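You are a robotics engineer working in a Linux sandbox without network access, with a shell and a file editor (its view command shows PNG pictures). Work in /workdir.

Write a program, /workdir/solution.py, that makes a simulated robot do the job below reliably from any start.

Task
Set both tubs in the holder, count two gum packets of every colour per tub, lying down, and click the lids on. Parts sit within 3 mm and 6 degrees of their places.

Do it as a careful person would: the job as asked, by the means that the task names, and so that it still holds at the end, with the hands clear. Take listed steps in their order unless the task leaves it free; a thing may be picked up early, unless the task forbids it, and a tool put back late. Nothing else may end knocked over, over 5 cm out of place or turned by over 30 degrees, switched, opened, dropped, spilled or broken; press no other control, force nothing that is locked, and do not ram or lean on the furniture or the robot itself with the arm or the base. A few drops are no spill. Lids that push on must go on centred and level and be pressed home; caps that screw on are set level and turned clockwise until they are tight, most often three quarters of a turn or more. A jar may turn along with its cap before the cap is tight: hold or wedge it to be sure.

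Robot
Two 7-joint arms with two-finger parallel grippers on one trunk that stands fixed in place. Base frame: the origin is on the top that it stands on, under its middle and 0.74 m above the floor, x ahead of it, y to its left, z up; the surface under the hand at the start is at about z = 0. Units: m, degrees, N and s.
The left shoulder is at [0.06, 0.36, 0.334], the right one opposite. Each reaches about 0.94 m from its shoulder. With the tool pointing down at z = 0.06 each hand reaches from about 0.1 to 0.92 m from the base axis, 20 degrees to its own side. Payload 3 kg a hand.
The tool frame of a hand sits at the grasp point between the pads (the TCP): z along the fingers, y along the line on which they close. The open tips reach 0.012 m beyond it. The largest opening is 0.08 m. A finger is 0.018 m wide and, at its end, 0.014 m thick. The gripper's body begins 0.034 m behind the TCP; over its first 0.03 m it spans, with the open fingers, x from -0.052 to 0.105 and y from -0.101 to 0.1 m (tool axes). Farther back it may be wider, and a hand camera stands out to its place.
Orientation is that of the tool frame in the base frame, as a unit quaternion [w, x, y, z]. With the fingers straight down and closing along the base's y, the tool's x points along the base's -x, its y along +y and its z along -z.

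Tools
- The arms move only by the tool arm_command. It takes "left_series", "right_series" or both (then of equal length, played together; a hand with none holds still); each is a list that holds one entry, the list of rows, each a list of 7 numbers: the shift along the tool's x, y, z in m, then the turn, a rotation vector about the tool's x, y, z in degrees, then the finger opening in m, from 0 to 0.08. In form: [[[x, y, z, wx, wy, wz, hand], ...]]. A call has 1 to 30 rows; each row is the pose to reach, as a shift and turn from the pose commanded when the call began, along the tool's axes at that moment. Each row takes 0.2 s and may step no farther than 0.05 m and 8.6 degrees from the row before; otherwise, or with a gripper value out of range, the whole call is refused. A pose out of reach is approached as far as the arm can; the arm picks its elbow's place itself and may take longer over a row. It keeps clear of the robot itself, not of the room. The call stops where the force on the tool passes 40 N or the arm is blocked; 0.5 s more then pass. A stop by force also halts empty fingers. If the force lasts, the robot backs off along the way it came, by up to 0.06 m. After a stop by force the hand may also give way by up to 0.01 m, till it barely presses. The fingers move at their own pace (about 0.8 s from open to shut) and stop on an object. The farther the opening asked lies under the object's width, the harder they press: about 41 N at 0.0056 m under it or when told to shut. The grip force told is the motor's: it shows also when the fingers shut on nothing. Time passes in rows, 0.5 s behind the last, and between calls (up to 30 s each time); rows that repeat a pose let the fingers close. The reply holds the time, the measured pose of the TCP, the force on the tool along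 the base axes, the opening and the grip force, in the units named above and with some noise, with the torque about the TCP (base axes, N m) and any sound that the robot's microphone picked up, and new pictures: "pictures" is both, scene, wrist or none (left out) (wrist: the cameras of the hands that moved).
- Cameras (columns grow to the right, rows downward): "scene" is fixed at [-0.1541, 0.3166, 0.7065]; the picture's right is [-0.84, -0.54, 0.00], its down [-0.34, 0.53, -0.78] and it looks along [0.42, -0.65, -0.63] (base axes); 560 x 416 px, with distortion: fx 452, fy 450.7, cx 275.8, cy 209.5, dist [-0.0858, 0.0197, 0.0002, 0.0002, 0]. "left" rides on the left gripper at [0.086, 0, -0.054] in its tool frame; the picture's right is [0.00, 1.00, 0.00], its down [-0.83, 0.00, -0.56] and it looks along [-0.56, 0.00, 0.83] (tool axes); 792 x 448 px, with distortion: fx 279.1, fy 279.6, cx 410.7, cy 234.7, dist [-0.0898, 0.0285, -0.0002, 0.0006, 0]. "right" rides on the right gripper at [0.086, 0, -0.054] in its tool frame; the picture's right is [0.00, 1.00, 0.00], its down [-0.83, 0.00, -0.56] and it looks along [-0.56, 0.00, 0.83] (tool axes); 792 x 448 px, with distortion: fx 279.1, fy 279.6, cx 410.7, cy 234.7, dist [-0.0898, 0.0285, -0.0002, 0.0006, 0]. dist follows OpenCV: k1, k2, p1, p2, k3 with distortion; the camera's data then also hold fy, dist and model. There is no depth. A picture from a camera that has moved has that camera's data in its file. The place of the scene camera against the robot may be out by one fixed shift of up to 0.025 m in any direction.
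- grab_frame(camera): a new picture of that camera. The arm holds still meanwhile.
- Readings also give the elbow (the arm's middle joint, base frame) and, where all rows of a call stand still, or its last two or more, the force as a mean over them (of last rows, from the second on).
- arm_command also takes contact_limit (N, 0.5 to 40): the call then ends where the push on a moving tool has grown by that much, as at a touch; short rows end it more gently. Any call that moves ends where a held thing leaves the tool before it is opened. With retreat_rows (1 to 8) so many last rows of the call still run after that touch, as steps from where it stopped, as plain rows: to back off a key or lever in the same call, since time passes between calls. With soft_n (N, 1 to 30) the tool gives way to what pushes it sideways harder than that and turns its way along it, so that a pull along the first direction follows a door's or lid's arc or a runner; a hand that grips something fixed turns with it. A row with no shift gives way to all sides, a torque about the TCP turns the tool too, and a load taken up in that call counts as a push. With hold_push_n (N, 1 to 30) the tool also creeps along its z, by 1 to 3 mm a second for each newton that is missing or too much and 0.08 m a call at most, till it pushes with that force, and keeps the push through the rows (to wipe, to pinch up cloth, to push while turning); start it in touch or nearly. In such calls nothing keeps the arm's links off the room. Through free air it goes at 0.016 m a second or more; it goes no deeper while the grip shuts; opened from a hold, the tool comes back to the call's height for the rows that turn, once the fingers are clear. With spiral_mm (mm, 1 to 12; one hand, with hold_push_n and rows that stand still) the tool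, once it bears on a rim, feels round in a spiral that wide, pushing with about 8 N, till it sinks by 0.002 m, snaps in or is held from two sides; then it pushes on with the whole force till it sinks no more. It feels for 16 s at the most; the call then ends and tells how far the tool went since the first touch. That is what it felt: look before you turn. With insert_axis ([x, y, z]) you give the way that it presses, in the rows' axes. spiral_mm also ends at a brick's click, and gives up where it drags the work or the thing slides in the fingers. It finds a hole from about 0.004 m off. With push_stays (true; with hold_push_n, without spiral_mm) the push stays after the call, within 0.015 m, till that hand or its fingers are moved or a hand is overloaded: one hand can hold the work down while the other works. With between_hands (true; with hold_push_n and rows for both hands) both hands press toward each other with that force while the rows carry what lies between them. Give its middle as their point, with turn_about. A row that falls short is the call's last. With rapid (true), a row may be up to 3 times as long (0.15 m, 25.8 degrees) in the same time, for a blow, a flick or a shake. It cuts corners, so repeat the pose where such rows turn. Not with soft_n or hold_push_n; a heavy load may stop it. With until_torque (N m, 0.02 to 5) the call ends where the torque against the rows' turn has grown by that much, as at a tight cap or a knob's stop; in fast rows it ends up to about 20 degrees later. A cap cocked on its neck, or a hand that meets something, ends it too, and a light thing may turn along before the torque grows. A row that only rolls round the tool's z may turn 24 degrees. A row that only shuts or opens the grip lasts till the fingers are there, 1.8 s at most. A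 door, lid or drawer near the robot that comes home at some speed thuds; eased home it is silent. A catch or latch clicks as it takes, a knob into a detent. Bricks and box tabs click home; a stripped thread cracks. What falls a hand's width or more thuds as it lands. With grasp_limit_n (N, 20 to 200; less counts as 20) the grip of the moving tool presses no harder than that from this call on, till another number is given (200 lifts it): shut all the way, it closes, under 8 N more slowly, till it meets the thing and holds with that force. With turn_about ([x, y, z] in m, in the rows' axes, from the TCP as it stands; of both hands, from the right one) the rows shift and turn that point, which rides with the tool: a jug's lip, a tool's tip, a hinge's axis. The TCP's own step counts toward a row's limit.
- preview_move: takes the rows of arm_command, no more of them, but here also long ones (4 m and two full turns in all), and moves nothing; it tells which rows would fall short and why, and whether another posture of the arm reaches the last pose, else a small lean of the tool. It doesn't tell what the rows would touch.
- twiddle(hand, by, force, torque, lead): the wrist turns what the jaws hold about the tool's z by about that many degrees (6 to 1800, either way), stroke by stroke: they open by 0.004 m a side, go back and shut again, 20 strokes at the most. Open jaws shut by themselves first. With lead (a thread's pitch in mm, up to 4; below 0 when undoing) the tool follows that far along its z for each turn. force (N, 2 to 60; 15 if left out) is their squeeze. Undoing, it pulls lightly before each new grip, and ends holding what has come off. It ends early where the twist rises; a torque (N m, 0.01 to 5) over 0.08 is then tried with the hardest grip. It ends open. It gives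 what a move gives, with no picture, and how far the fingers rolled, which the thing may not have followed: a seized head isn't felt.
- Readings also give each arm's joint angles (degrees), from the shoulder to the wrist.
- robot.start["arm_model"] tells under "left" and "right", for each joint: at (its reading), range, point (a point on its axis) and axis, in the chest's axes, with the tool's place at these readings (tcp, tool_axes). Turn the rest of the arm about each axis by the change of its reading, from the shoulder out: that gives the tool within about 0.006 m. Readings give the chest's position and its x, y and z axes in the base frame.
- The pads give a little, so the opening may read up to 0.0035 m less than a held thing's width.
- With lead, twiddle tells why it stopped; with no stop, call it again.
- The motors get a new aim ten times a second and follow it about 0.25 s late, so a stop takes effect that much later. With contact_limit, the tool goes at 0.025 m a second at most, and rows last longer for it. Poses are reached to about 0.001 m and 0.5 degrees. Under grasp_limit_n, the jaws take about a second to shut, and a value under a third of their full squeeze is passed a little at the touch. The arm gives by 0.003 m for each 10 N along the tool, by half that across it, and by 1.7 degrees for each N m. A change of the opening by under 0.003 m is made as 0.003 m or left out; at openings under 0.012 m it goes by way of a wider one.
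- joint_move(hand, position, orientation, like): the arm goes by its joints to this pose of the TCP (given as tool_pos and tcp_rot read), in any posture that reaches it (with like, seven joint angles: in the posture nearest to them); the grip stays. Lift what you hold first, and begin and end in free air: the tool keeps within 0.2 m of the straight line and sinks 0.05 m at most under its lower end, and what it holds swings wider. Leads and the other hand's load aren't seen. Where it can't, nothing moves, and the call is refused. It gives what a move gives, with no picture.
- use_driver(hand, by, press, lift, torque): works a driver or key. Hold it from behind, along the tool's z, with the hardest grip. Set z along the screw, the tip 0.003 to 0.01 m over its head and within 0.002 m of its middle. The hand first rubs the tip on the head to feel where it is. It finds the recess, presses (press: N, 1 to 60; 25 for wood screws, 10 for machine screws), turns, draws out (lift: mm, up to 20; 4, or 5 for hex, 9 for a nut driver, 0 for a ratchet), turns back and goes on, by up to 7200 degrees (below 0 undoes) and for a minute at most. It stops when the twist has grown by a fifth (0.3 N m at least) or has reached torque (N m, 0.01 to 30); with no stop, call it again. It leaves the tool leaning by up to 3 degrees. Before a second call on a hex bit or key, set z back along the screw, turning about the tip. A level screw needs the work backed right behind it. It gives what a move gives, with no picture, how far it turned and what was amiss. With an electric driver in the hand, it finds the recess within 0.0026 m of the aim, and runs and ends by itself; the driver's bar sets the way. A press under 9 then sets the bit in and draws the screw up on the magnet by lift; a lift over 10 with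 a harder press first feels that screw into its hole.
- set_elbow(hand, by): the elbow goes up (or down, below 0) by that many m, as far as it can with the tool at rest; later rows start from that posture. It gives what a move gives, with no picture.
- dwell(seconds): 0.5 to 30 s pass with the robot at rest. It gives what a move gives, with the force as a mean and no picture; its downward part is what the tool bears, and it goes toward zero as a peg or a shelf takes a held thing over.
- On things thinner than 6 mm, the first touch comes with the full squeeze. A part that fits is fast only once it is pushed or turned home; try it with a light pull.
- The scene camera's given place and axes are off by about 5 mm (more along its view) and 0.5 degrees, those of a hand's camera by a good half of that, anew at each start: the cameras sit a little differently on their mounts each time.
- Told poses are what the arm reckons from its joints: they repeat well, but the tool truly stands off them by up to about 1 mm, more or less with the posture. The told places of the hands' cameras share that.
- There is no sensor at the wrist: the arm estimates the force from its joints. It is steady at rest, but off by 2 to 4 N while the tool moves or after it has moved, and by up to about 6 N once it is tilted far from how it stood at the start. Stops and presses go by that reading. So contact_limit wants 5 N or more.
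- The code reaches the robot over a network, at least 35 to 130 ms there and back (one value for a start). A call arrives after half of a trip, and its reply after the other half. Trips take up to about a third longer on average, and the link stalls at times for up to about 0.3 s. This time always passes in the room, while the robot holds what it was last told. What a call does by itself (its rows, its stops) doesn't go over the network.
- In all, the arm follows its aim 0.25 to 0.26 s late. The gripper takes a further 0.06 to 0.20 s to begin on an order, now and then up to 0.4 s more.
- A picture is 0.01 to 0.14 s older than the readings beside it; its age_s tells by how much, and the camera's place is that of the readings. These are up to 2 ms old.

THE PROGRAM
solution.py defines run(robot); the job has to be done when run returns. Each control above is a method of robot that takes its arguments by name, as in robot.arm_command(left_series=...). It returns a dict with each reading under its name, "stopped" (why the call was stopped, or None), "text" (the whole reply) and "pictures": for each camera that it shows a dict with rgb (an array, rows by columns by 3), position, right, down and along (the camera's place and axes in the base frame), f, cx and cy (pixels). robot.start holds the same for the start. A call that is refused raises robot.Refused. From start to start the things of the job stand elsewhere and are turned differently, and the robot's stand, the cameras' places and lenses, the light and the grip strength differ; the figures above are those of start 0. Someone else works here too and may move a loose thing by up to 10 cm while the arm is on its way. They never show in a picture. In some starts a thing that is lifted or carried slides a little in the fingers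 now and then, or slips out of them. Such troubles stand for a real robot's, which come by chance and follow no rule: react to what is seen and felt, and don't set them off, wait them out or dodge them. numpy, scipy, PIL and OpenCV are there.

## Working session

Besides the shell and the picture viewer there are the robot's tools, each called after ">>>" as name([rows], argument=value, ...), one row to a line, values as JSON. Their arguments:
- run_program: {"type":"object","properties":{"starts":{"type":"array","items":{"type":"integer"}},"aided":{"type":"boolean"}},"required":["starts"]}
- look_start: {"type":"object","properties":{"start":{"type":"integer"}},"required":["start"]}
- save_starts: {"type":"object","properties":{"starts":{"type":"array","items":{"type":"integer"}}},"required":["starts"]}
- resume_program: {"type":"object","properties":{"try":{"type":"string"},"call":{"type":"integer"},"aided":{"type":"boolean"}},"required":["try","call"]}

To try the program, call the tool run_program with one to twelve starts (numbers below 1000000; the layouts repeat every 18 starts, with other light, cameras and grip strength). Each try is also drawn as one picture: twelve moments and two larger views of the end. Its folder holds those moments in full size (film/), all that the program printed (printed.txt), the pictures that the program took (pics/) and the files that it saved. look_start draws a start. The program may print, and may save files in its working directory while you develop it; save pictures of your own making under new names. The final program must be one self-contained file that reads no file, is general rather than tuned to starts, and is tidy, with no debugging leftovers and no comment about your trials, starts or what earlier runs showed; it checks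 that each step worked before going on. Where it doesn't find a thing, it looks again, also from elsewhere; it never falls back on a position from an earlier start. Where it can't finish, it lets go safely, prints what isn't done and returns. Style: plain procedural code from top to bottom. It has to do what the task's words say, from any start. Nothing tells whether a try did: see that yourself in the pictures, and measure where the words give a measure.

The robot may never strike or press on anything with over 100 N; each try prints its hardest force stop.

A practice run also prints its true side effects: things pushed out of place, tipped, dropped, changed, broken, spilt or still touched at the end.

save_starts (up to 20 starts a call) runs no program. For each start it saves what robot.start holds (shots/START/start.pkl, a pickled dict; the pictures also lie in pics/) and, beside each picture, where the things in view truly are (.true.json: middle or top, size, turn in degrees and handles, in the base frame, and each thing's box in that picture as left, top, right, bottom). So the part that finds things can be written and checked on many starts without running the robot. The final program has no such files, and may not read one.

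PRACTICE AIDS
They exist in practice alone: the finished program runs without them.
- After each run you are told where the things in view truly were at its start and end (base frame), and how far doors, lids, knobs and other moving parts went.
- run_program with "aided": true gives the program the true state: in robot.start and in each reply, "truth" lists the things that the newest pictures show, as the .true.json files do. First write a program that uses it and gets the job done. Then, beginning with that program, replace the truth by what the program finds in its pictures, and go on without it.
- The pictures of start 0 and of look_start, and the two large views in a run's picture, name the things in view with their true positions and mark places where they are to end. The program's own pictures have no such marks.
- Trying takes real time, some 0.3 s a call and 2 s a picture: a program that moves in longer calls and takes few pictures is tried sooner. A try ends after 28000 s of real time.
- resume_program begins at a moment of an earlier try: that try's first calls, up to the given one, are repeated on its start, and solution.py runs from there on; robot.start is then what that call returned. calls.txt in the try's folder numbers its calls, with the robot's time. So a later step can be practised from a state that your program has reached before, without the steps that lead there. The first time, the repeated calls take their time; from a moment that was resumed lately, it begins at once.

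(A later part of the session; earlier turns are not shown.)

```bash
cd /workdir; cat dev/plan.py
```

```text
# ---------------------------------------------------------------- keeping clear

def things_of(*kinds):
    return [thing for thing in THINGS if thing["kind"] in kinds]


def all_but(*ignored):
    return [thing for thing in THINGS if not any(thing is other for other in ignored) and thing["pose"] is not None]


def box_of(thing):
    if thing["kind"] == "card":
        return thing["pose"] @ frame("y", 29, (CARD_FACE[0, 0], 0, 0)) @ moved(0.073, 0, 0.152), np.array([0.075, 0.212, 0.154])
    size = np.array(MODELS[thing["kind"]]["size"])
    return thing["pose"] @ moved(z=size[2] / 2), size / 2


def lies_flat(thing):
    """Whether the thing rests on the bare table with one of its sides."""
    middle, half = box_of(thing)
    axis = abs(middle[2, :3]).argmax()
    return abs(middle[2, axis]) > 0.99 and middle[2, 3] < half[axis] + 0.005


def settle(thing):
    """Makes the pose of a thing that lies flat exact in height and tilt."""
    middle, half = box_of(thing)
    up = middle[2, :3].round()
    lean = np.degrees(np.cross(up, middle[2, :3]))
    place(thing, moved(z=half @ abs(up) - middle[2, 3]) @ middle @ nudge(np.r_[0, 0, 0, lean]) @ moved(z=-half[2]))


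def obstacles(*ignored):
    return MAST_BOXES + FIXED + [box_of(thing) for thing in all_but(*ignored)]


def box_gaps(middles, radii, boxes):
    """The least distance from each set of balls to the boxes."""
    least = np.ones(len(middles))
    low, high = middles.min((0, 1)), middles.max((0, 1))
    for pose, half in boxes:
        extent = abs(pose[:3, :3]) @ half + np.max(radii) + 0.05
        if (pose[:3, 3] + extent > low).all() and (pose[:3, 3] - extent < high).all():
            beyond = abs((middles - pose[:3, 3]) @ pose[:3, :3]) - half
            distance = np.sqrt((beyond.clip(0) ** 2).sum(-1)) + beyond.max(-1).clip(None, 0)
            least = np.minimum(least, (distance - radii).min(-1))
    return least


def ball_gaps(middles, radii, others, other_radii):
    return (norm(middles[:, :, None] - others[:, None], axis=-1) - radii[:, None] - other_radii).min((1, 2))


def surface(kind):
    """Points all over a thing, in its frame."""
    length, width, height = MODELS[kind]["size"]
    return np.concatenate([grid(np.linspace(-length, length, 5) / 2, np.linspace(-width, width, 4) / 2, z).reshape(-1, 3) for z in (0, height)])


def tool_room(tools, opening, boxes, load=None):
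    """How far the hand, and what it holds, keeps from the room and the arms' feet at each of these poses."""
    tools = np.array(tools)
    balls = np.concatenate([HAND_BALLS] + [(FINGER_BALLS + (0, opening / 2, 0, 0)) * (1, side, 1, 1) for side in (1, -1)])
    wider = np.where(np.arange(len(balls)) < len(HAND_BALLS), 0, 0.022)
    if load:
        points = apply(load["hold"], surface(load["thing"]["kind"]))
        balls, wider = np.r_[balls, np.c_[points, np.zeros(len(points))]], np.r_[wider, np.full(len(points), -0.015)]
    middles, radii = balls[:, :3] @ tools[:, :3, :3].transpose(0, 2, 1) + tools[:, None, :3, 3], balls[:, 3]
    table = (middles[..., 2] - radii)[:, :len(HAND_BALLS)].min(1)
    palm = PALM @ tools[:, :3, :3].transpose(0, 2, 1) + tools[:, None, :3, 3]
    return np.minimum.reduce([box_gaps(middles, radii, boxes), ball_gaps(middles, radii + wider, FOOT_BALLS[None, :, :3], FOOT_BALLS[:, 3]),
                              ball_gaps(palm, np.zeros(len(PALM)), FOOT_TOPS[None], 0.146), table])


def arm_balls(hand, joints):
    frames = link_frames(hand, joints)
    return np.stack([frames[int(link)][:, :3] @ (x, y, z, 1) for link, x, y, z, _ in ARM_BALLS], 1)


def arm_room(hand, joints, boxes, other_joints=PARKED):
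    """How far the links keep from the room and from the robot in each of these postures."""
    middles, radii = arm_balls(hand, joints), ARM_BALLS[:, 4]
    links, outer = slice(UPPER_ARM.stop, -4), slice(UPPER_ARM.stop, None)
    own = ball_gaps(middles[:, FOREARM], radii[FOREARM], middles[:, UPPER_ARM], radii[UPPER_ARM])
    other = ball_gaps(middles[:, outer], radii[outer], arm_balls(OTHER[hand], other_joints), radii)
    room = np.minimum(box_gaps(middles[:, links], radii[links], boxes), (middles[..., 2] - radii)[:, links].min(1))
    shoulder = norm(middles[:, FOREARM.start] - ARM_FOOT[OTHER[hand]] - (0, 0, LINK_D[0]), axis=1)
    return np.minimum.reduce([own - 0.014, other - 0.014, room - 0.01, shoulder - 0.314])


def squeeze(room):
    """The cost of having only so much room."""
    return np.where(room < 0.003, np.inf, 6 * (1 - room / 0.016).clip(0) ** 2)


def strain(hand, joints):
    """The cost of each posture: near the joints' ends, with elbow or wrist swung out, or like one that could not be reached."""
    slack = np.minimum(joints - JOINT_LOW, JOINT_HIGH - joints)
    costs = (((10 - slack).clip(0) / 5) ** 2).sum(1) + ((joints[:, [0, 2, 4]] / (130, 80, 80)) ** 2).sum(1)
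    twist, bend = abs(joints[:, 4]), joints[:, 5]
    costs += ((20 - bend) / 10).clip(0, 1) * ((twist - 25) / 5).clip(0) + ((abs(joints[:, 2]) - 55) / 7).clip(0, 4)
    costs[(twist > 100) | (twist > 40) & (bend < 15)] = np.inf
    for barred in ARMS[hand]["barred"]:
        costs[abs(joints - barred).max(1) < 10] = np.inf
    return costs


def next_posture(hand, tool, joints, boxes):
    """The posture that the arm can slide into from these joints on its way to a pose nearby, and its cost."""
    options = postures(hand, tool, joints[6] + np.arange(-45, 45.1, 1.5))
    options = options[abs(options - joints).max(1) < 50]
    if len(options) == 0:
        return None, np.inf
    costs = strain(hand, options) + squeeze(arm_room(hand, options, boxes))
    best = np.argmin(costs + (((options - joints) / 30) ** 2).sum(1))
    return options[best], costs[best]


def best_posture(hand, tools, boxes):
    """The posture at the first of these poses from which the arm follows them all most easily, and its cost."""
    options = postures(hand, tools[-1])
    options = options[np.argsort(strain(hand, options))[:100]]
    if len(options) == 0:
        return None, np.inf
    costs = strain(hand, options) + squeeze(arm_room(hand, options, boxes))
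    for _ in range(3):
        joints, worst = options[np.argmin(costs)], costs.min()
        costs[abs(options - joints).max(1) < 25] = np.inf
        for tool in tools[-2::-1]:
            if np.isfinite(worst):
                joints, cost = next_posture(hand, tool, joints, boxes)
                worst = max(worst, cost)
        if np.isfinite(worst):
            return joints, float(worst)
    return None, np.inf


def stopovers(hand, start, goal):
    """Postures that may serve on the way: drawn in and raised, or near the ends with the elbow anywhere."""
    found = [np.array([[swing, lift, 0, bend, 0, 180 - lift - bend, roll]]) for swing in range(-105, 91, 15)
             for lift, bend in ((-15, 135), (-15, 110), (5, 135)) for roll in (start[6], (start[6] + goal[6]) / 2, goal[6])]
    for tool in link_frames(hand, np.array([start, (start + goal) / 2, goal]))[-1]:
        for x, z in ((0, 0.07), (0, 0.16), (0.07, 0.05), (0.12, 0.12), (-0.08, 0.1)):
            options = postures(hand, moved(x, 0, z) @ tool)
            costs = strain(hand, options)
            while len(costs) and costs.min() < 12:
                found.append(options[[np.argmin(costs)]])
                costs[abs(options - found[-1]).max(1) < 25] = np.inf
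    return np.concatenate(found)


def plan_route(hand, goal):
    """Postures that lead to the goal's in clear straight moves of the joints, or None."""
    arm, boxes = ARMS[hand], obstacles()
    ends = np.array([arm["joints"], goal])
    upright = min(0.82 if arm["load"] else 0.45, *(-link_frames(hand, ends)[-1][:, 2, 2] - 0.04))

    def along(a, b):
        return np.linspace(a, b, int(abs(b - a).max() / 3) + 3)

    def room(joints):
        tools = link_frames(hand, joints)[-1]
        return np.minimum.reduce([tool_room(tools, max(arm["opening"], 0), boxes, arm["load"]), tools[:, 2, 3] - 0.09,
                                  arm_room(hand, joints, boxes, ARMS[OTHER[hand]]["joints"]), -tools[:, 2, 2] - upright])

    def hops(a, b):
        places = link_frames(hand, along(a, b))[-1][:, :3, 3]
        stray = norm(places - np.linspace(places[0], places[-1], len(places)), axis=1).max()
        if stray < 0.13 and places[:, 2].min() > min(places[0, 2], places[-1, 2]) - 0.03:
            return [np.array([a, b])]
        return hops(a, (a + b) / 2) + hops((a + b) / 2, b)

    def clear(a, b):
        joints = along(a, b)
        needed = np.min(end_rooms - 0.002 + abs(joints[:, None] - ends).max(2) * 0.0003, 1).clip(None, 0.02)
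        return (all((room(joints[part]) > needed[part]).all() for part in (slice(1, None, 5), slice(None)))
                and all(abs(move - refused).max() > 15 for move in hops(a, b) for refused in arm["refused"]))

    end_rooms = room(ends)
    if clear(*ends):
        return [move[1] for move in hops(*ends)]
    vias = stopovers(hand, *ends)
    nodes = np.r_[ends, vias[(room(vias) > 0.02) & np.isfinite(strain(hand, vias))]]
    lengths = norm(nodes[:, None] - nodes, axis=2) + 60
    order, came_from = [(0, 0, 0, 0)], {}
    for _ in range(2500):
        while order and order[0][2] in came_from:
            heapq.heappop(order)
        if not order:
            break
        _, length, node, before = heapq.heappop(order)
        if node == 0 or clear(nodes[before], nodes[node]):
            came_from[node] = before
            for other in set(range(len(nodes))) - set(came_from):
                further = length + lengths[node, other]
                heapq.heappush(order, (further + 1.5 * lengths[other, 1] * (other != 1), further, other, node))
        if 1 in came_from:
            route, node = [], 1
            while node:
                route, node = [move[1] for move in hops(nodes[came_from[node]], nodes[node])] + route, came_from[node]
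            return route
    return None


# ---------------------------------------------------------------- choosing grips

def grip(penalty, opening, width, z, turn, pitch=0, roll=0, x=0.0, y=0.0, sink=0.0):
    """tool: the hand's pose in the thing's frame. sink: how much lower the fingertips are to meet the ground.
    hold: the thing's pose in the hand, once the pads have squared it."""
    return {"penalty": penalty, "opening": opening, "width": width, "tool": down(z, turn, pitch, roll, x, y), "sink": sink,
            "hold": inv(down(z - sink, turn, pitch, 0, x, y)), "name": (opening, turn, pitch, roll, x, y)}


def plain_grips(kind):
    """Grips with which a thing can go straight to its place."""
    if kind in ROW:
        return [grip(abs(pitch) / 4 + abs(roll) / 6, 0.028, 0.008, 0.0265, turn, pitch, roll)
                for turn in (0, 180) for pitch in (0, 8, -8, 14, -14) for roll in (0, 6, -6, 11, -11)]
    if kind in FLAT:
        return [grip(abs(pitch) / 3 + (opening < 0.04), opening, 0.021, 0.024, turn, pitch, sink=0.012)
                for turn in (0, 180) for pitch in (0, 8, -8) for opening in (0.042, 0.032)]
    z, pitches = {"tub": (0.052, (0, 10, -10, 20, -20)), "lid": (0.02, (0, 10, -10))}[kind]
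    return [grip(abs(pitch) / 8 + abs(x) * 100 + (opening < 0.08), opening, 0.058, z, turn, pitch, 0, x)
            for turn in (0, 180) for pitch in pitches for x in (0, 0.01, -0.01) for opening in (0.08, 0.07)]


def turning_grips(kind):
    """Grips at the edges all round a tub or a lid, across its width and, for a tub, from floor to rim."""
    half, grips = np.array(MODELS[kind]["size"]) / 2, []
    for across, depth in ((frame(), 0.012), (frame("x", 90), 0.004))[:2 if kind == "tub" else 1]:
        for pitch in range(0, 360, 15):
            for turn in (0, 180):
                tool = across @ down(0, turn, pitch)
                way, width = tool[:3, 2].round(3), 2 * half @ abs(tool[:3, 1])
                inset = np.minimum(2 * half - 0.002 - abs(tool[:3, :3]) @ (0.009, 0, 0.012), depth)
                tool = moved(*(0, 0, half[2]) - np.sign(way) * (half - inset)) @ tool
                grips.append({"penalty": 0, "opening": 0.08, "width": width, "tool": tool, "sink": 0, "hold": inv(tool), "name": (depth, turn, pitch)})
    return grips


def slides(thing):
    return (thing["kind"] in SLID or tipped(thing["pose"])) and lies_flat(thing)


def awkward_grips(thing):
    """Grips that serve only to move a thing to where it is easier to get at. A rack is slid by one of its blocks, other things under the fingertips."""
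    kind, leans = thing["kind"], (0, 15, -15, 28, -28, 40, -40)
    if kind == "rack":
        return [grip(abs(pitch) / 12 + abs(x) * 15, 0.06, 0.05, 0.0205, turn, pitch, 0, x, y)
                for x in (0, 0.046, -0.046, 0.084, -0.084) for y in (0.039, -0.039) for turn in (0, 180) for pitch in leans[:5]]
    if slides(thing):
        middle = box_of(thing)[0]
        top = inv(thing["pose"]) @ levelled(middle, 2 * middle[2, 3])
        tips = [grip(abs(pitch) / 10 + abs(x) * 60, 0.02, 0, 0.012, turn, pitch, 0, x)
                for turn in range(0, 360, 20) for pitch in leans[:3] for x in (0, 0.015, -0.015)]
        return [{**tip, "tool": top @ tip["tool"]} for tip in tips]
    if tipped(thing["pose"]):
        return turning_grips(kind)
    if kind in ROW:
        return ([grip(abs(pitch) / 20 + abs(roll) / 8 + abs(x) * 50, 0.028, 0.008, 0.0225, turn, pitch, roll, x)
                 for turn in (0, 180) for pitch in leans for roll in (0, 11, -11) for x in (0, 0.015, -0.015)]
                + [grip(2 + abs(pitch) / 20, 0.064, 0.046, 0.0225, turn, pitch) for turn in (90, 270) for pitch in leans])
    if kind in FLAT:
        return [grip(abs(pitch) / 10 + abs(x) * 50, width + 0.016, width, 0.024, turn + flip, pitch, 0, x, sink=0.012)
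                for turn, width, x in ((0, 0.021, 0), (0, 0.021, 0.013), (0, 0.021, -0.013), (90, 0.046, 0)) for flip in (0, 180) for pitch in leans[:3]]
    if kind == "tub":
        return ([grip(abs(pitch) / 20 + abs(x) * 50, 0.074, 0.058, 0.054, turn, pitch, 0, x)
                 for turn in (0, 180) for pitch in leans for x in (0, 0.02, -0.02)]
                + [grip(2 + abs(pitch) / 20, 0.026, 0.003, 0.057, turn + flip, pitch, 0, side * x, side * y)
                   for turn, x, y in ((0, 0, 0.0275), (90, 0.0375, 0)) for flip in (0, 180) for side in (1, -1) for pitch in leans[:5]])
    return [grip(abs(pitch) / 20 + abs(x) * 50, 0.074, 0.058, 0.02, turn, pitch, 0, x)
            for turn in (0, 180) for pitch in leans for x in (0, 0.015, -0.015, 0.03, -0.03)]


def approaches(tool):
    """Ways down to a pose, as (penalty, [hover, ready, pose]): from straight above, or from the side away from a foot."""
    foot = min(ARM_FOOT.values(), key=lambda foot: norm(tool[:2, 3] - foot[:2]))
    away = (tool[:2, 3] - foot[:2]) / norm(tool[:2, 3] - foot[:2])
    return [(shift * 20, [moved(*away * shift, max(HOVER - tool[2, 3], 0.07)) @ tool, moved(z=READY) @ tool, tool])
            for shift in ((0, 0.04, 0.08) if norm(tool[:2, 3] - foot[:2]) < 0.3 else (0,))]


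def filled_in(stops):
    return [stops[0]] + [pose for a, b in zip(stops, stops[1:]) for pose in between(a, b, 3)]


def steep(tool):
    return tool[2, 2] < -0.4


def hand_change(hand):
    return float(norm(ARMS[hand]["joints"] - PARKED) < 30)


def plan_pick(thing, grips, limit, onward):
    """The easiest way to take the thing, counting the cost of what is to follow; None if all cost more than the limit."""
    boxes, options, later = obstacles(thing), [], {}
    for grip in (grip for grip in grips if steep(thing["pose"] @ grip["tool"])):
        for penalty, stops in approaches(thing["pose"] @ grip["tool"]):
            cost = grip["penalty"] + penalty + squeeze(tool_room(filled_in(stops), grip["opening"], boxes).min())
            options += [(cost + hand_change(hand), hand, grip, stops, (hand, grip["name"], penalty)) for hand in HANDS]
    best = None
    for cost, hand, grip, stops, name in sorted(options, key=lambda option: option[0]):
        held = (hand, grip["hold"].tobytes())
        if cost + later.get(held, 0) < limit and name not in thing.get("failed", ()):
            joints, effort = best_posture(hand, stops, boxes)
            if cost + effort < limit and held not in later:
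                later[held] = onward(hand, grip)
            cost += effort + later.get(held, 0)
            if cost < limit:
                limit, best = cost, {"thing": thing, "hand": hand, "grip": grip, "stops": stops, "joints": joints, "name": name, "cost": cost}
    return best


def on_table(pose, opening):
    """A goal. touches: the things that the hand may come near there. opening: the fingers' as they let go."""
    return {"pose": pose, "touches": [], "opening": opening, "hover": HOVER}


def plan_put(hand, thing, hold, goal):
    """The easier of the two ways round to bring a held thing down on the goal."""
    boxes = obstacles(thing, *goal["touches"])
    ways = []
    for turn in (0, 180):
        tool = goal["pose"] @ frame("z", turn) @ inv(hold)
        stops = [moved(z=max(goal["hover"] - tool[2, 3], 0.04)) @ tool, tool]
        cost = squeeze(tool_room(filled_in(stops), goal["opening"], boxes, {"thing": thing, "hold": hold}).min()) if steep(tool) else np.inf
        joints, effort = best_posture(hand, stops, boxes) if np.isfinite(cost) else (None, np.inf)
        ways.append({"turn": turn, "joints": joints, "cost": float(cost + effort)})
    return min(ways, key=lambda way: way["cost"])


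def plan_delivery(things, goals, limit):
    """The easiest way to bring one of the things straight to one of the goals."""
    best = None
    for thing in things:
        for goal in goals:
            way = plan_pick(thing, plain_grips(thing["kind"]), limit, lambda hand, grip: plan_put(hand, thing, grip["hold"], goal)["cost"])
            if way:
                limit, best = way["cost"], {**way, "goal": goal}
    return best


def place(thing, pose):
    """Notes a thing's new pose; what stands on it goes along."""
    for rider in THINGS:
        if rider.get("on") is thing:
            place(rider, pose @ inv(thing["pose"]) @ rider["pose"])
    thing["pose"] = pose


def table_room(thing, poses):
    """How far the thing would keep from each of the others and from the table's edge, at each of these poses."""
    length, width, height = MODELS[thing["kind"]]["size"]
    levels = (0, height / 2, height) if tipped(poses[0]) else (height / 2,)
    points = np.concatenate([grid(np.linspace(-length, length, 13) / 2, np.linspace(-width, width, 11) / 2, z).reshape(-1, 3) for z in levels])
    points = np.array([apply(pose, points) for pose in poses])
    riders = [other for other in THINGS if other.get("on") is thing]
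    tabs = [(holder["pose"], HOLDER_TABS) for holder in things_of("holder")]
    gaps = [box_gaps(points, 0, [box]) for box in obstacles(thing, *riders) + FOOT_BOXES + tabs]
    return np.array(gaps + [points[..., 0].min(1) - WORK_AREA[0]]).T


def slide_places(thing):
    """Poses to which the thing can be slid, the handiest first."""
    pose, middle = thing["pose"], box_of(thing)[0][:3, 3]
    steps = [(abs(far - 0.033) + abs(turn) * 0.0008, frame("z", turn, middle + apply(frame("z", way), (far, 0, 0))) @ moved(*-middle) @ pose)
             for far in (0.02, 0.033, 0.055, 0.08, 0.12, 0.17) for way in range(0, 360, 30) for turn in (0, 18, -18, 40, -40)]
    least = np.minimum(table_room(thing, [pose]) - 0.001, 0.006)
    return [goal for _, goal in sorted(steps, key=lambda step: step[0]) if (table_room(thing, between(pose, goal, 6)) > least).all()]


def free_places(thing, near):
    """Poses on the bare table with room all round for the thing, the nearest first."""
    spots = [frame("z", turn, (x, y, 0)) for x in np.arange(0.2, 0.6, 0.05) for y in np.arange(-0.7, 0.7, 0.05) for turn in (0, 90, 45, 135)]
    return sorted((spot for spot, room in zip(spots, table_room(thing, spots).min(1)) if room > 0.035), key=lambda spot: apart(spot, near))[::3]


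def resting_poses(thing, lies, near):
    """Poses at free places of the table in which the thing lies in one of these ways."""
    length, width, height = MODELS[thing["kind"]]["size"]
    lies = [moved(z=-apply(lie, block(length, width, -height / 2, height / 2))[:, 2].min()) @ lie @ moved(z=-height / 2) for lie in lies]
    spots = free_places(thing, near)[:60]
    return [spot @ frame("z", turn) @ lie for lie in lies for spot in spots for turn in (0, 180)]


def resting_place(hand, thing, hold, opening, poses):
    """The first of these poses in which the hand can easily set the thing down, or None."""
    return next((pose for pose in poses if plan_put(hand, thing, hold, on_table(pose, opening))["cost"] < 8), None)


def plan_turning(thing, lies):
    """A way to take a thing that has tipped over and to set it down in one of these lies."""
    def onward(hand, grip):
        pose = places[hand, grip["name"]] = resting_place(hand, thing, grip["hold"], grip["opening"], poses)
        return np.inf if pose is None else sum(8 * (1 - abs((at @ grip["tool"])[2, 2])) ** 2 for at in (thing["pose"], pose))

    for lie in lies:
        places, poses = {}, resting_poses(thing, [lie], thing["pose"])
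        way = plan_pick(thing, turning_grips(thing["kind"]), HARD, onward)
        if way:
            return {**way, "to": places[way["hand"], way["grip"]["name"]]}
    return None


def plan_righting(thing):
    """A way to turn a thing that has tipped over toward standing, or else to move it to where that can be done."""
    start, lies = thing["pose"], LIES[thing["kind"]]
    now = int(np.argmax([abs(lie[2, :2]) @ abs(start[2, :2]) + lie[2, 2] * start[2, 2] for lie in lies]))
    way = plan_turning(thing, lies[:max(now, 1)])
    for pose in [] if way else slide_places(thing)[::3] if slides(thing) else resting_poses(thing, [lies[now]], start)[:24]:
        failed = thing.pop("failed", [])
        place(thing, pose)
        helps = plan_turning(thing, lies[:now])
        thing.update(pose=start, failed=failed)
        way = plan_shift(thing, pose) if helps else None
        if way:
            break
    return way


def plan_shift(thing, pose):
    """The easiest way to slide or carry the thing to this pose on the table."""
    start, boxes = thing["pose"], obstacles(thing)

    def carried(hand, grip):
        return plan_put(hand, thing, grip["hold"], on_table(pose, grip["opening"]))["cost"]

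    def slid(hand, grip):
        tools = [step @ grip["tool"] for step in [start] + between(start, pose, 3)]
        tools.append(moved(z=READY) @ tools[-1])
        cost = squeeze(tool_room(tools, grip["opening"], still).min())
        return cost + (best_posture(hand, tools[::-1], boxes)[1] if np.isfinite(cost) else 0)

    still = obstacles(thing, *[other for other in THINGS if other.get("on") is thing])
    way = plan_pick(thing, awkward_grips(thing), HARD, slid if slides(thing) else carried)
    return way and {**way, "to": pose}


def plan_easing(thing, goals):
    """A way to move the thing, or the rack that it stands in, so that it can then be brought to one of the goals."""
    if tipped(thing["pose"]):
        return plan_righting(thing)
    for mover in [thing["on"], thing] if thing.get("on") else [thing]:
        start, tries = mover["pose"], 0
        if not plan_pick(mover, awkward_grips(mover), HARD, lambda hand, grip: 0):
            continue
        for pose in (slide_places(mover) if slides(mover) else free_places(mover, start))[:150]:
            place(mover, pose)
            helps = plan_delivery([thing], goals, EASY - 3)
            place(mover, start)
            way = plan_shift(mover, pose) if helps else None
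            tries += bool(helps)
            if way:
                return way
            if tries > 12:
                break
    return None


def plan_looks(spot, hands=HANDS):
    """Postures from which a hand's camera sees this spot, one for each side, the easiest first."""
    boxes, found = obstacles(), []
    tall = [box for box in boxes + FOOT_BOXES if corners(box)[:, 2].max() > 0.1]
    for turn in range(0, 360, 45):
        for back in (0.02, 0.1, 0.19):
            tool = frame("z", turn, (*spot[:2, 3], 0)) @ down(0.2, x=-back)
            sight = np.linspace(apply(tool, CAMERA), spot[:3, 3] + (0, 0, 0.03), 12)
            if tool_room([tool], 0.08, boxes)[0] > 0.02 and box_gaps(sight[None], 0, tall)[0] > 0.015:
                for hand in hands:
                    joints, cost = best_posture(hand, [tool], boxes)
                    cost += back * 15 + hand_change(hand) * 2 + (0.5 if turn % 180 else 0) + (1 if turn % 90 else 0)
                    found += [(cost + norm(joints - ARMS[hand]["joints"]) / 300, hand, joints, turn)] if np.isfinite(cost) else []
    best = {}
    for _, hand, joints, turn in sorted(found, key=lambda look: look[0]):
        best.setdefault(turn, (hand, joints))
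    return list(best.values())
```

```bash
cd /workdir; sed -n 1,370p dev/job.py
```

```text
# ---------------------------------------------------------------- moving

class Setback(Exception):
    """A step did not work as planned."""


def note(reply):
    for hand, arm in ARMS.items():
        w, *vector = reply[hand + "_tcp_rot"]
        arm["tool"] = moved(*reply[hand + "_tool_pos"])
        arm["tool"][:3, :3] = Rotation.from_quat([*vector, w]).as_matrix()
        arm.update(joints=np.array(reply[hand + "_joint angles"], float), opening=reply[hand + "_opening"], force=reply[hand + "_ft_force"])
        arm.setdefault("aim", arm["tool"])
    LINK["reply"] = reply


def width_fits(hand, width):
    return max(0.6 * width, width - 0.004) < ARMS[hand]["opening"] + 0.001 < width + 0.005


def check_load(hand):
    arm = ARMS[hand]
    if arm["load"] and ("held thing left" in str(LINK["reply"]["stopped"]) or not width_fits(hand, arm["load"]["width"])):
        thing, arm["load"] = arm["load"]["thing"], None
        thing.update(pose=None, near=arm["tool"])
        raise Setback(f"the {thing['kind']} is not in the {hand} hand")


def glide(hand, *stops, opening=None, step=0.03, rest=0, **options):
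    """Moves the tool in straight lines through the stops; tells whether it got to the last."""
    arm = ARMS[hand]
    arm["order"] = arm["order"] if opening is None else opening
    poses = []
    for start, end in zip((arm["aim"],) + stops, stops or (arm["aim"],)):
        change = difference(start, end)
        poses += between(start, end, int(max(norm(change[:3]) / 1000 / step, norm(change[3:]) / 6)) + 1)
    poses += poses[-1:] * rest
    for first in range(0, len(poses), 30):
        batch = poses[first:first + 30]
        rows = [[*(difference(arm["aim"], pose) / (1000, 1000, 1000, 1, 1, 1)).tolist(), arm["order"]] for pose in batch]
        note(LINK["robot"].arm_command(**{hand + "_series": [rows]}, **options))
        short = (LINK["reply"]["stopped"] or "out of reach" in LINK["reply"]["text"] or "hold_push_n" in options
                 or apart(arm["tool"], batch[-1]) > 0.004)
        arm["aim"] = arm["tool"] if short else batch[-1]
        if "blocked" in str(LINK["reply"]["stopped"]):
            arm["barred"].append(arm["joints"])
        check_load(hand)
        if short:
            return False
    return True


def go(hand, *stops, **options):
    if not glide(hand, *stops, **options):
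        raise Setback(f"the {hand} hand was held up")


def hop(hand, joints):
    """One move by the joints; tells whether the robot took it. A posture that it refuses is tried with the elbow swung."""
    arm, tool = ARMS[hand], link_frames(hand, joints)[-1][0]
    *vector, w = Rotation.from_matrix(tool[:3, :3]).as_quat().tolist()
    swung = postures(hand, tool, joints[6] + np.arange(-40, 41, 8))
    swung = sorted((other for other in swung if 5 < abs(other - joints).max() < 60
                    and arm_room(hand, other, obstacles(), ARMS[OTHER[hand]]["joints"])[0] > 0.005), key=lambda other: norm(other - joints))
    for like in [joints] + swung[:4]:
        try:
            note(LINK["robot"].joint_move(hand=hand, position=tool[:3, 3].tolist(), orientation=[w, *vector], like=like.tolist()))
        except LINK["robot"].Refused:
            continue
        arm["aim"] = arm["tool"] if LINK["reply"]["stopped"] else tool
        check_load(hand)
        if LINK["reply"]["stopped"]:
            raise Setback(f"the {hand} arm was held up")
        return True
    arm["refused"].append(np.array([arm["joints"], joints]))
    return False


def travel(hand, joints):
    """Brings the arm to this posture, with the other one out of the way."""
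    arm = ARMS[hand]
    if norm(difference(arm["tool"], link_frames(hand, joints)[-1][0])) < 6 and abs(arm["joints"] - joints).max() < 25:
        return
    if joints is not PARKED:
        travel(OTHER[hand], PARKED)
    for _ in range(3):
        route = plan_route(hand, joints)
        if route is None:
            break
        if all(hop(hand, via) for via in route):
            return
    arm["barred"].append(joints)
    raise Setback(f"the {hand} arm has no clear way")


def rise(hand, height=HOVER):
    """Lifts the hand straight up; near an arm's foot it also backs away from it."""
    tool = ARMS[hand]["aim"]
    if tool[2, 3] < height - 0.005:
        ways = [[ready, moved(z=height - hover[2, 3]) @ hover] for _, (hover, ready, _) in approaches(tool)]
        ways = [way[1:] if height - tool[2, 3] < READY else way for way in ways]
        glide(hand, *max(ways, key=lambda way: min(tool_room(way[-1:], ARMS[hand]["opening"], MAST_BOXES)[0], 0.01)))


def lower(hand, tool, limit=7):
    """Goes down slowly till the load touches; gives how far above this pose that is."""
    for _ in range(2):
        glide(hand, moved(z=-0.004) @ tool, step=0.003, contact_limit=limit)
        height = ARMS[hand]["tool"][2, 3] - tool[2, 3]
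        if height < 0.003:
            break
    return height


def feel_down(hand, above, below, shifts):
    """Goes down; where something is in the way, it tries again at the next of the shifts. Gives the one that was free, or None."""
    for shift in shifts:
        go(hand, shift @ above, rest=1)
        if glide(hand, shift @ below, step=0.005, rest=1, contact_limit=8):
            return shift
        above = moved(z=ARMS[hand]["tool"][2, 3] + 0.006 - below[2, 3]) @ below
        go(hand, shift @ above)
    return None


def feel_round(hand, force, width):
    """Presses the load down, feeling in a spiral for the place where it sinks."""
    glide(hand, rest=2, hold_push_n=force, spiral_mm=width, insert_axis=(-ARMS[hand]["aim"][2, :3]).tolist())


def clicked():
    return "snap" in str(LINK["reply"].get("heard"))


def let_go(hand, opening):
    ARMS[hand]["load"] = None
    glide(hand, opening=opening, rest=1)


# ---------------------------------------------------------------- looking

def snap(hand, opening=None):
    glide(hand, opening=opening, rest=1, pictures="wrist")
    arm = ARMS[hand]
    arm["aim"] = arm["tool"]
    return make_view(hand, LINK["reply"]["pictures"][hand], arm["tool"], arm["opening"])


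def look(hand, opening=None):
    return bare(snap(hand, opening))


def survey(x, pitch):
    """Pictures of the whole table from high up."""
    views = []
    for hand, y in (("left", 0.68), ("left", 0.42), ("left", 0.14), ("right", -0.12), ("right", -0.4), ("right", -0.68)):
        joints, cost = best_posture(hand, [down(0.44, 0, pitch, x=x, y=y)], obstacles())
        if np.isfinite(cost):
            travel(hand, joints)
            views.append(snap(hand, 0.08))
    for hand in HANDS:
        if hand not in MOUNT:
            calibrate(hand, views)
    return [bare(view) for view in views]


def around(pose, reach=0.15):
    return pose[0, 3] - reach, pose[0, 3] + reach, pose[1, 3] - reach, pose[1, 3] + reach


def is_other(thing, pose):
    """Whether a thing that shows at this pose is another one of the kind, which is known already."""
    gap = 0.015 if thing["kind"] in PACKETS else 0.04
    return any(colour_of(other) == colour_of(thing) and apart(other["pose"], pose) < gap for other in all_but(thing))


def masked(views, things):
    return [without(view, [solid(thing) for thing in things], 1) for view in views]


def large_things(*ignored):
    return [thing for thing in all_but(*ignored) if thing["kind"] not in PACKETS]


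def refit(thing, views, freedom=ON_TABLE, near=False):
    """Brings the thing's pose up to date from these views; tells whether they show it. near: it has just been seen there."""
    model, packet = MODELS[thing["kind"]], thing["kind"] in PACKETS
    plain = not packet and lies_flat(thing) and not tipped(thing["pose"])
    views = masked(views, large_things(thing)) if plain else views
    needed = model["close"] * (0.6 if near else 1)
    pose, support = fit_outline(views, thing["pose"], model["outlines"][:1 if tipped(thing["pose"]) else 2], freedom, (10, 5, 2))
    if support < 0.7 and not near and plain:
        for found in find(views, thing["kind"], around(thing["pose"])):
            other, better = fit_outline(views, found["pose"], model["outlines"], reaches=(4, 2))
            if better > support + 0.1 and not is_other(thing, other):
                pose, support = turned_like(other, thing["pose"]), better
    if support >= needed:
        place(thing, pose)
    return support >= needed


def views_from(looks):
    for hand, joints in looks:
        try:
            travel(hand, joints)
        except Setback:
            continue
        yield snap(hand, 0.08)


def close_views(spot, count=3):
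    """Views of a spot from near by, from one side after another."""
    return (bare(view) for view in views_from(plan_looks(spot)[:count]))


def confirm(thing):
    return any(refit(thing, [view]) for view in close_views(thing["pose"], 2))


def tune(hand, holder):
    """Settles the camera's mount, and where the holder stands as this arm reckons."""
    looks = sorted(plan_looks(holder["pose"], [hand])[:5], key=lambda look: look[1][6])
    views = list(views_from(looks))
    if len(views) > 1:
        seen = calibrate_finely(hand, views, holder["pose"], [solid(thing) for thing in large_things(holder)])
        if not holder.get("tuned"):
            holder.update(pose=seen, tuned=True)
        ARMS[hand]["offset"] = seen @ inv(holder["pose"])


def read_rack(rack, least=1):
    """Finds the rack's exact pose and the colours of the packets in it, from at least so many views."""
    THINGS[:] = [thing for thing in THINGS if thing.get("on") is not rack]
    views = []
    for view in close_views(rack["pose"]):
        if refit(rack, [view]):
            views.append(view)
            colours = [colour_at(views, rack["pose"] @ slot) for slot in SLOTS]
            if all(colours) and len(views) >= least:
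                break
    if views:
        THINGS.extend({"kind": colour, "pose": rack["pose"] @ slot, "on": rack} for colour, slot in zip(colours, SLOTS) if colour)
    return bool(views)


def wall_at(x):
    return moved(x + 0.3, 0, 0.5), np.array([0.3, 2, 1])


def find_everything():
    views = []
    for x, pitch in SURVEYS:
        views += survey(x, pitch)
        THINGS.clear()
        spare = {}
        for kind, count in (("card", 2), ("rack", 2), ("holder", 1), ("lid", 2), ("tub", 2)):
            found = find(masked(views, THINGS), kind)
            THINGS.extend(found[:count])
            spare[kind] = found[count:]
        wall = max([solid(card)[:, 0].max() for card in things_of("card")], default=WORK_AREA[1])
        FIXED[:] = clutter(masked(views, THINGS)) + [wall_at(wall)]
        for tub in things_of("tub"):
            while not confirm(tub):
                if not spare["tub"]:
                    THINGS[:] = all_but(tub)
                    break
                tub.update(spare["tub"].pop(0))
        if len(things_of("rack", "holder", "lid", "tub")) == 7 and confirm(*things_of("holder")):
            holder, = things_of("holder")
            holder["pose"] = turned_like(holder["pose"], frame("z", 90))
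            for hand in sorted(HANDS, key=hand_change):
                tune(hand, holder)
            if all(read_rack(rack) for rack in things_of("rack")):
                if any(len(things_of(colour)) != 4 for colour in ROW):
                    for rack in things_of("rack"):
                        read_rack(rack, 3)
                return
    raise Setback("not all the parts are to be seen")


def colour_of(packet):
    return packet["kind"].split()[-1]


def places_to_look(thing):
    """Where a thing was last, and then where else something like it shows from high up."""
    yield thing["near"]
    for way in SURVEYS:
        yield from lumps(masked(survey(*way), all_but(thing)), MODELS[thing["kind"]], around(thing["near"], 0.35))[:2]


def make_out(thing, spot):
    """Looks at a spot from several sides; gives the thing as it shows there, or None."""
    views, area, kind = list(close_views(spot, 5)), around(spot, 0.2), thing["kind"].split()[-1]
    if len(views) < 2:
        return None
    alone = masked(views, all_but(thing))
    bedded = masked(views, [other for other in all_but(thing) if other["kind"] not in BEDS.get(kind, ())])
    if kind == "rack":
        found = find(alone, kind, area)
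    else:
        found = [fit_any_way(bedded, lie, middle) for middle in lumps(alone if kind == "tub" else bedded, MODELS[kind], area)
                 for lie in ((kind, "flat " + kind) if kind in ROW else (kind,))]
    return max((guess for guess in found if guess and not is_other(thing, guess["pose"])), key=lambda guess: guess["sure"], default=None)


def find_again(thing):
    """Looks for a thing that is not where it was. A packet that left the hand near a tub and is nowhere outside lies in that tub."""
    near, packet = thing["near"], thing["kind"] in PACKETS
    thing["on"] = None
    for spot in places_to_look(thing):
        found = make_out(thing, spot)
        if found and apart(found["pose"], spot) > 0.06:
            found = make_out(thing, found["pose"])
        if found:
            thing.update(found, failed=[])
            if thing["kind"] != "rack" or read_rack(thing):
                return
            thing["pose"] = None
    THINGS[:] = [other for other in THINGS if other is not thing]
    tubs = [tub for tub in things_of("tub") if packet and "goal" in tub and near[2, 3] > 0.03 and apart(tub["pose"], near) < 0.1]
    if not tubs:
        raise Setback(f"a {thing['kind']} is lost")
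    min(tubs, key=lambda tub: apart(tub["pose"], near))["packets"].append(colour_of(thing))
    print(f"A {thing['kind']} packet slipped over a tub and shows nowhere outside; it is counted as lying in that tub.")


# ---------------------------------------------------------------- taking and moving things

def lose(thing):
    THINGS[:] = [other for other in THINGS if other.get("on") is not thing]
    thing.update(pose=None, near=thing["pose"])
    raise Setback(f"a {thing['kind']} is not where it was")


def sight(thing, views, near):
    """Checks the thing's pose from the hand that is to take it."""
    before, rack = thing["pose"], thing.get("on")
    rack_seen = rack and (near or refit(rack, views))
    if not refit(thing, views, SIDEWAYS if rack else ON_TABLE, near):
        if rack and not rack_seen:
            lose(rack)
        if not rack or colour_at(views, thing["pose"]) != thing["kind"] and apart(before, thing["pose"]) < 0.012:
            lose(thing)
    change = difference(before, thing["pose"])
    if norm(change[:3]) > 12 or norm(change[3:]) > 12:
        thing["failed"] = []
        raise Setback(f"a {thing['kind']} has been moved")


def come_down(way):
    """Brings the fingers to just above the planned grip, and gives that grip's pose as the camera has it."""
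    thing, hand, grip = way["thing"], way["hand"], way["grip"]
    thing.setdefault("failed", []).append(way["name"])
    travel(hand, way["joints"])
    sight(thing, [look(hand, grip["opening"])], near=False)
    go(hand, moved(z=READY) @ thing["pose"] @ grip["tool"])
    sight(thing, [look(hand)], near=True)
    tool = thing["pose"] @ grip["tool"]
    if tool_room([tool], grip["opening"], obstacles(thing))[0] < 0:
        raise Setback(f"there is no room at the {thing['kind']}")
    return tool


def shut(hand, thing, grip):
    glide(hand, opening=0)
    if not width_fits(hand, grip["width"]):
        glide(hand, opening=grip["opening"])
```

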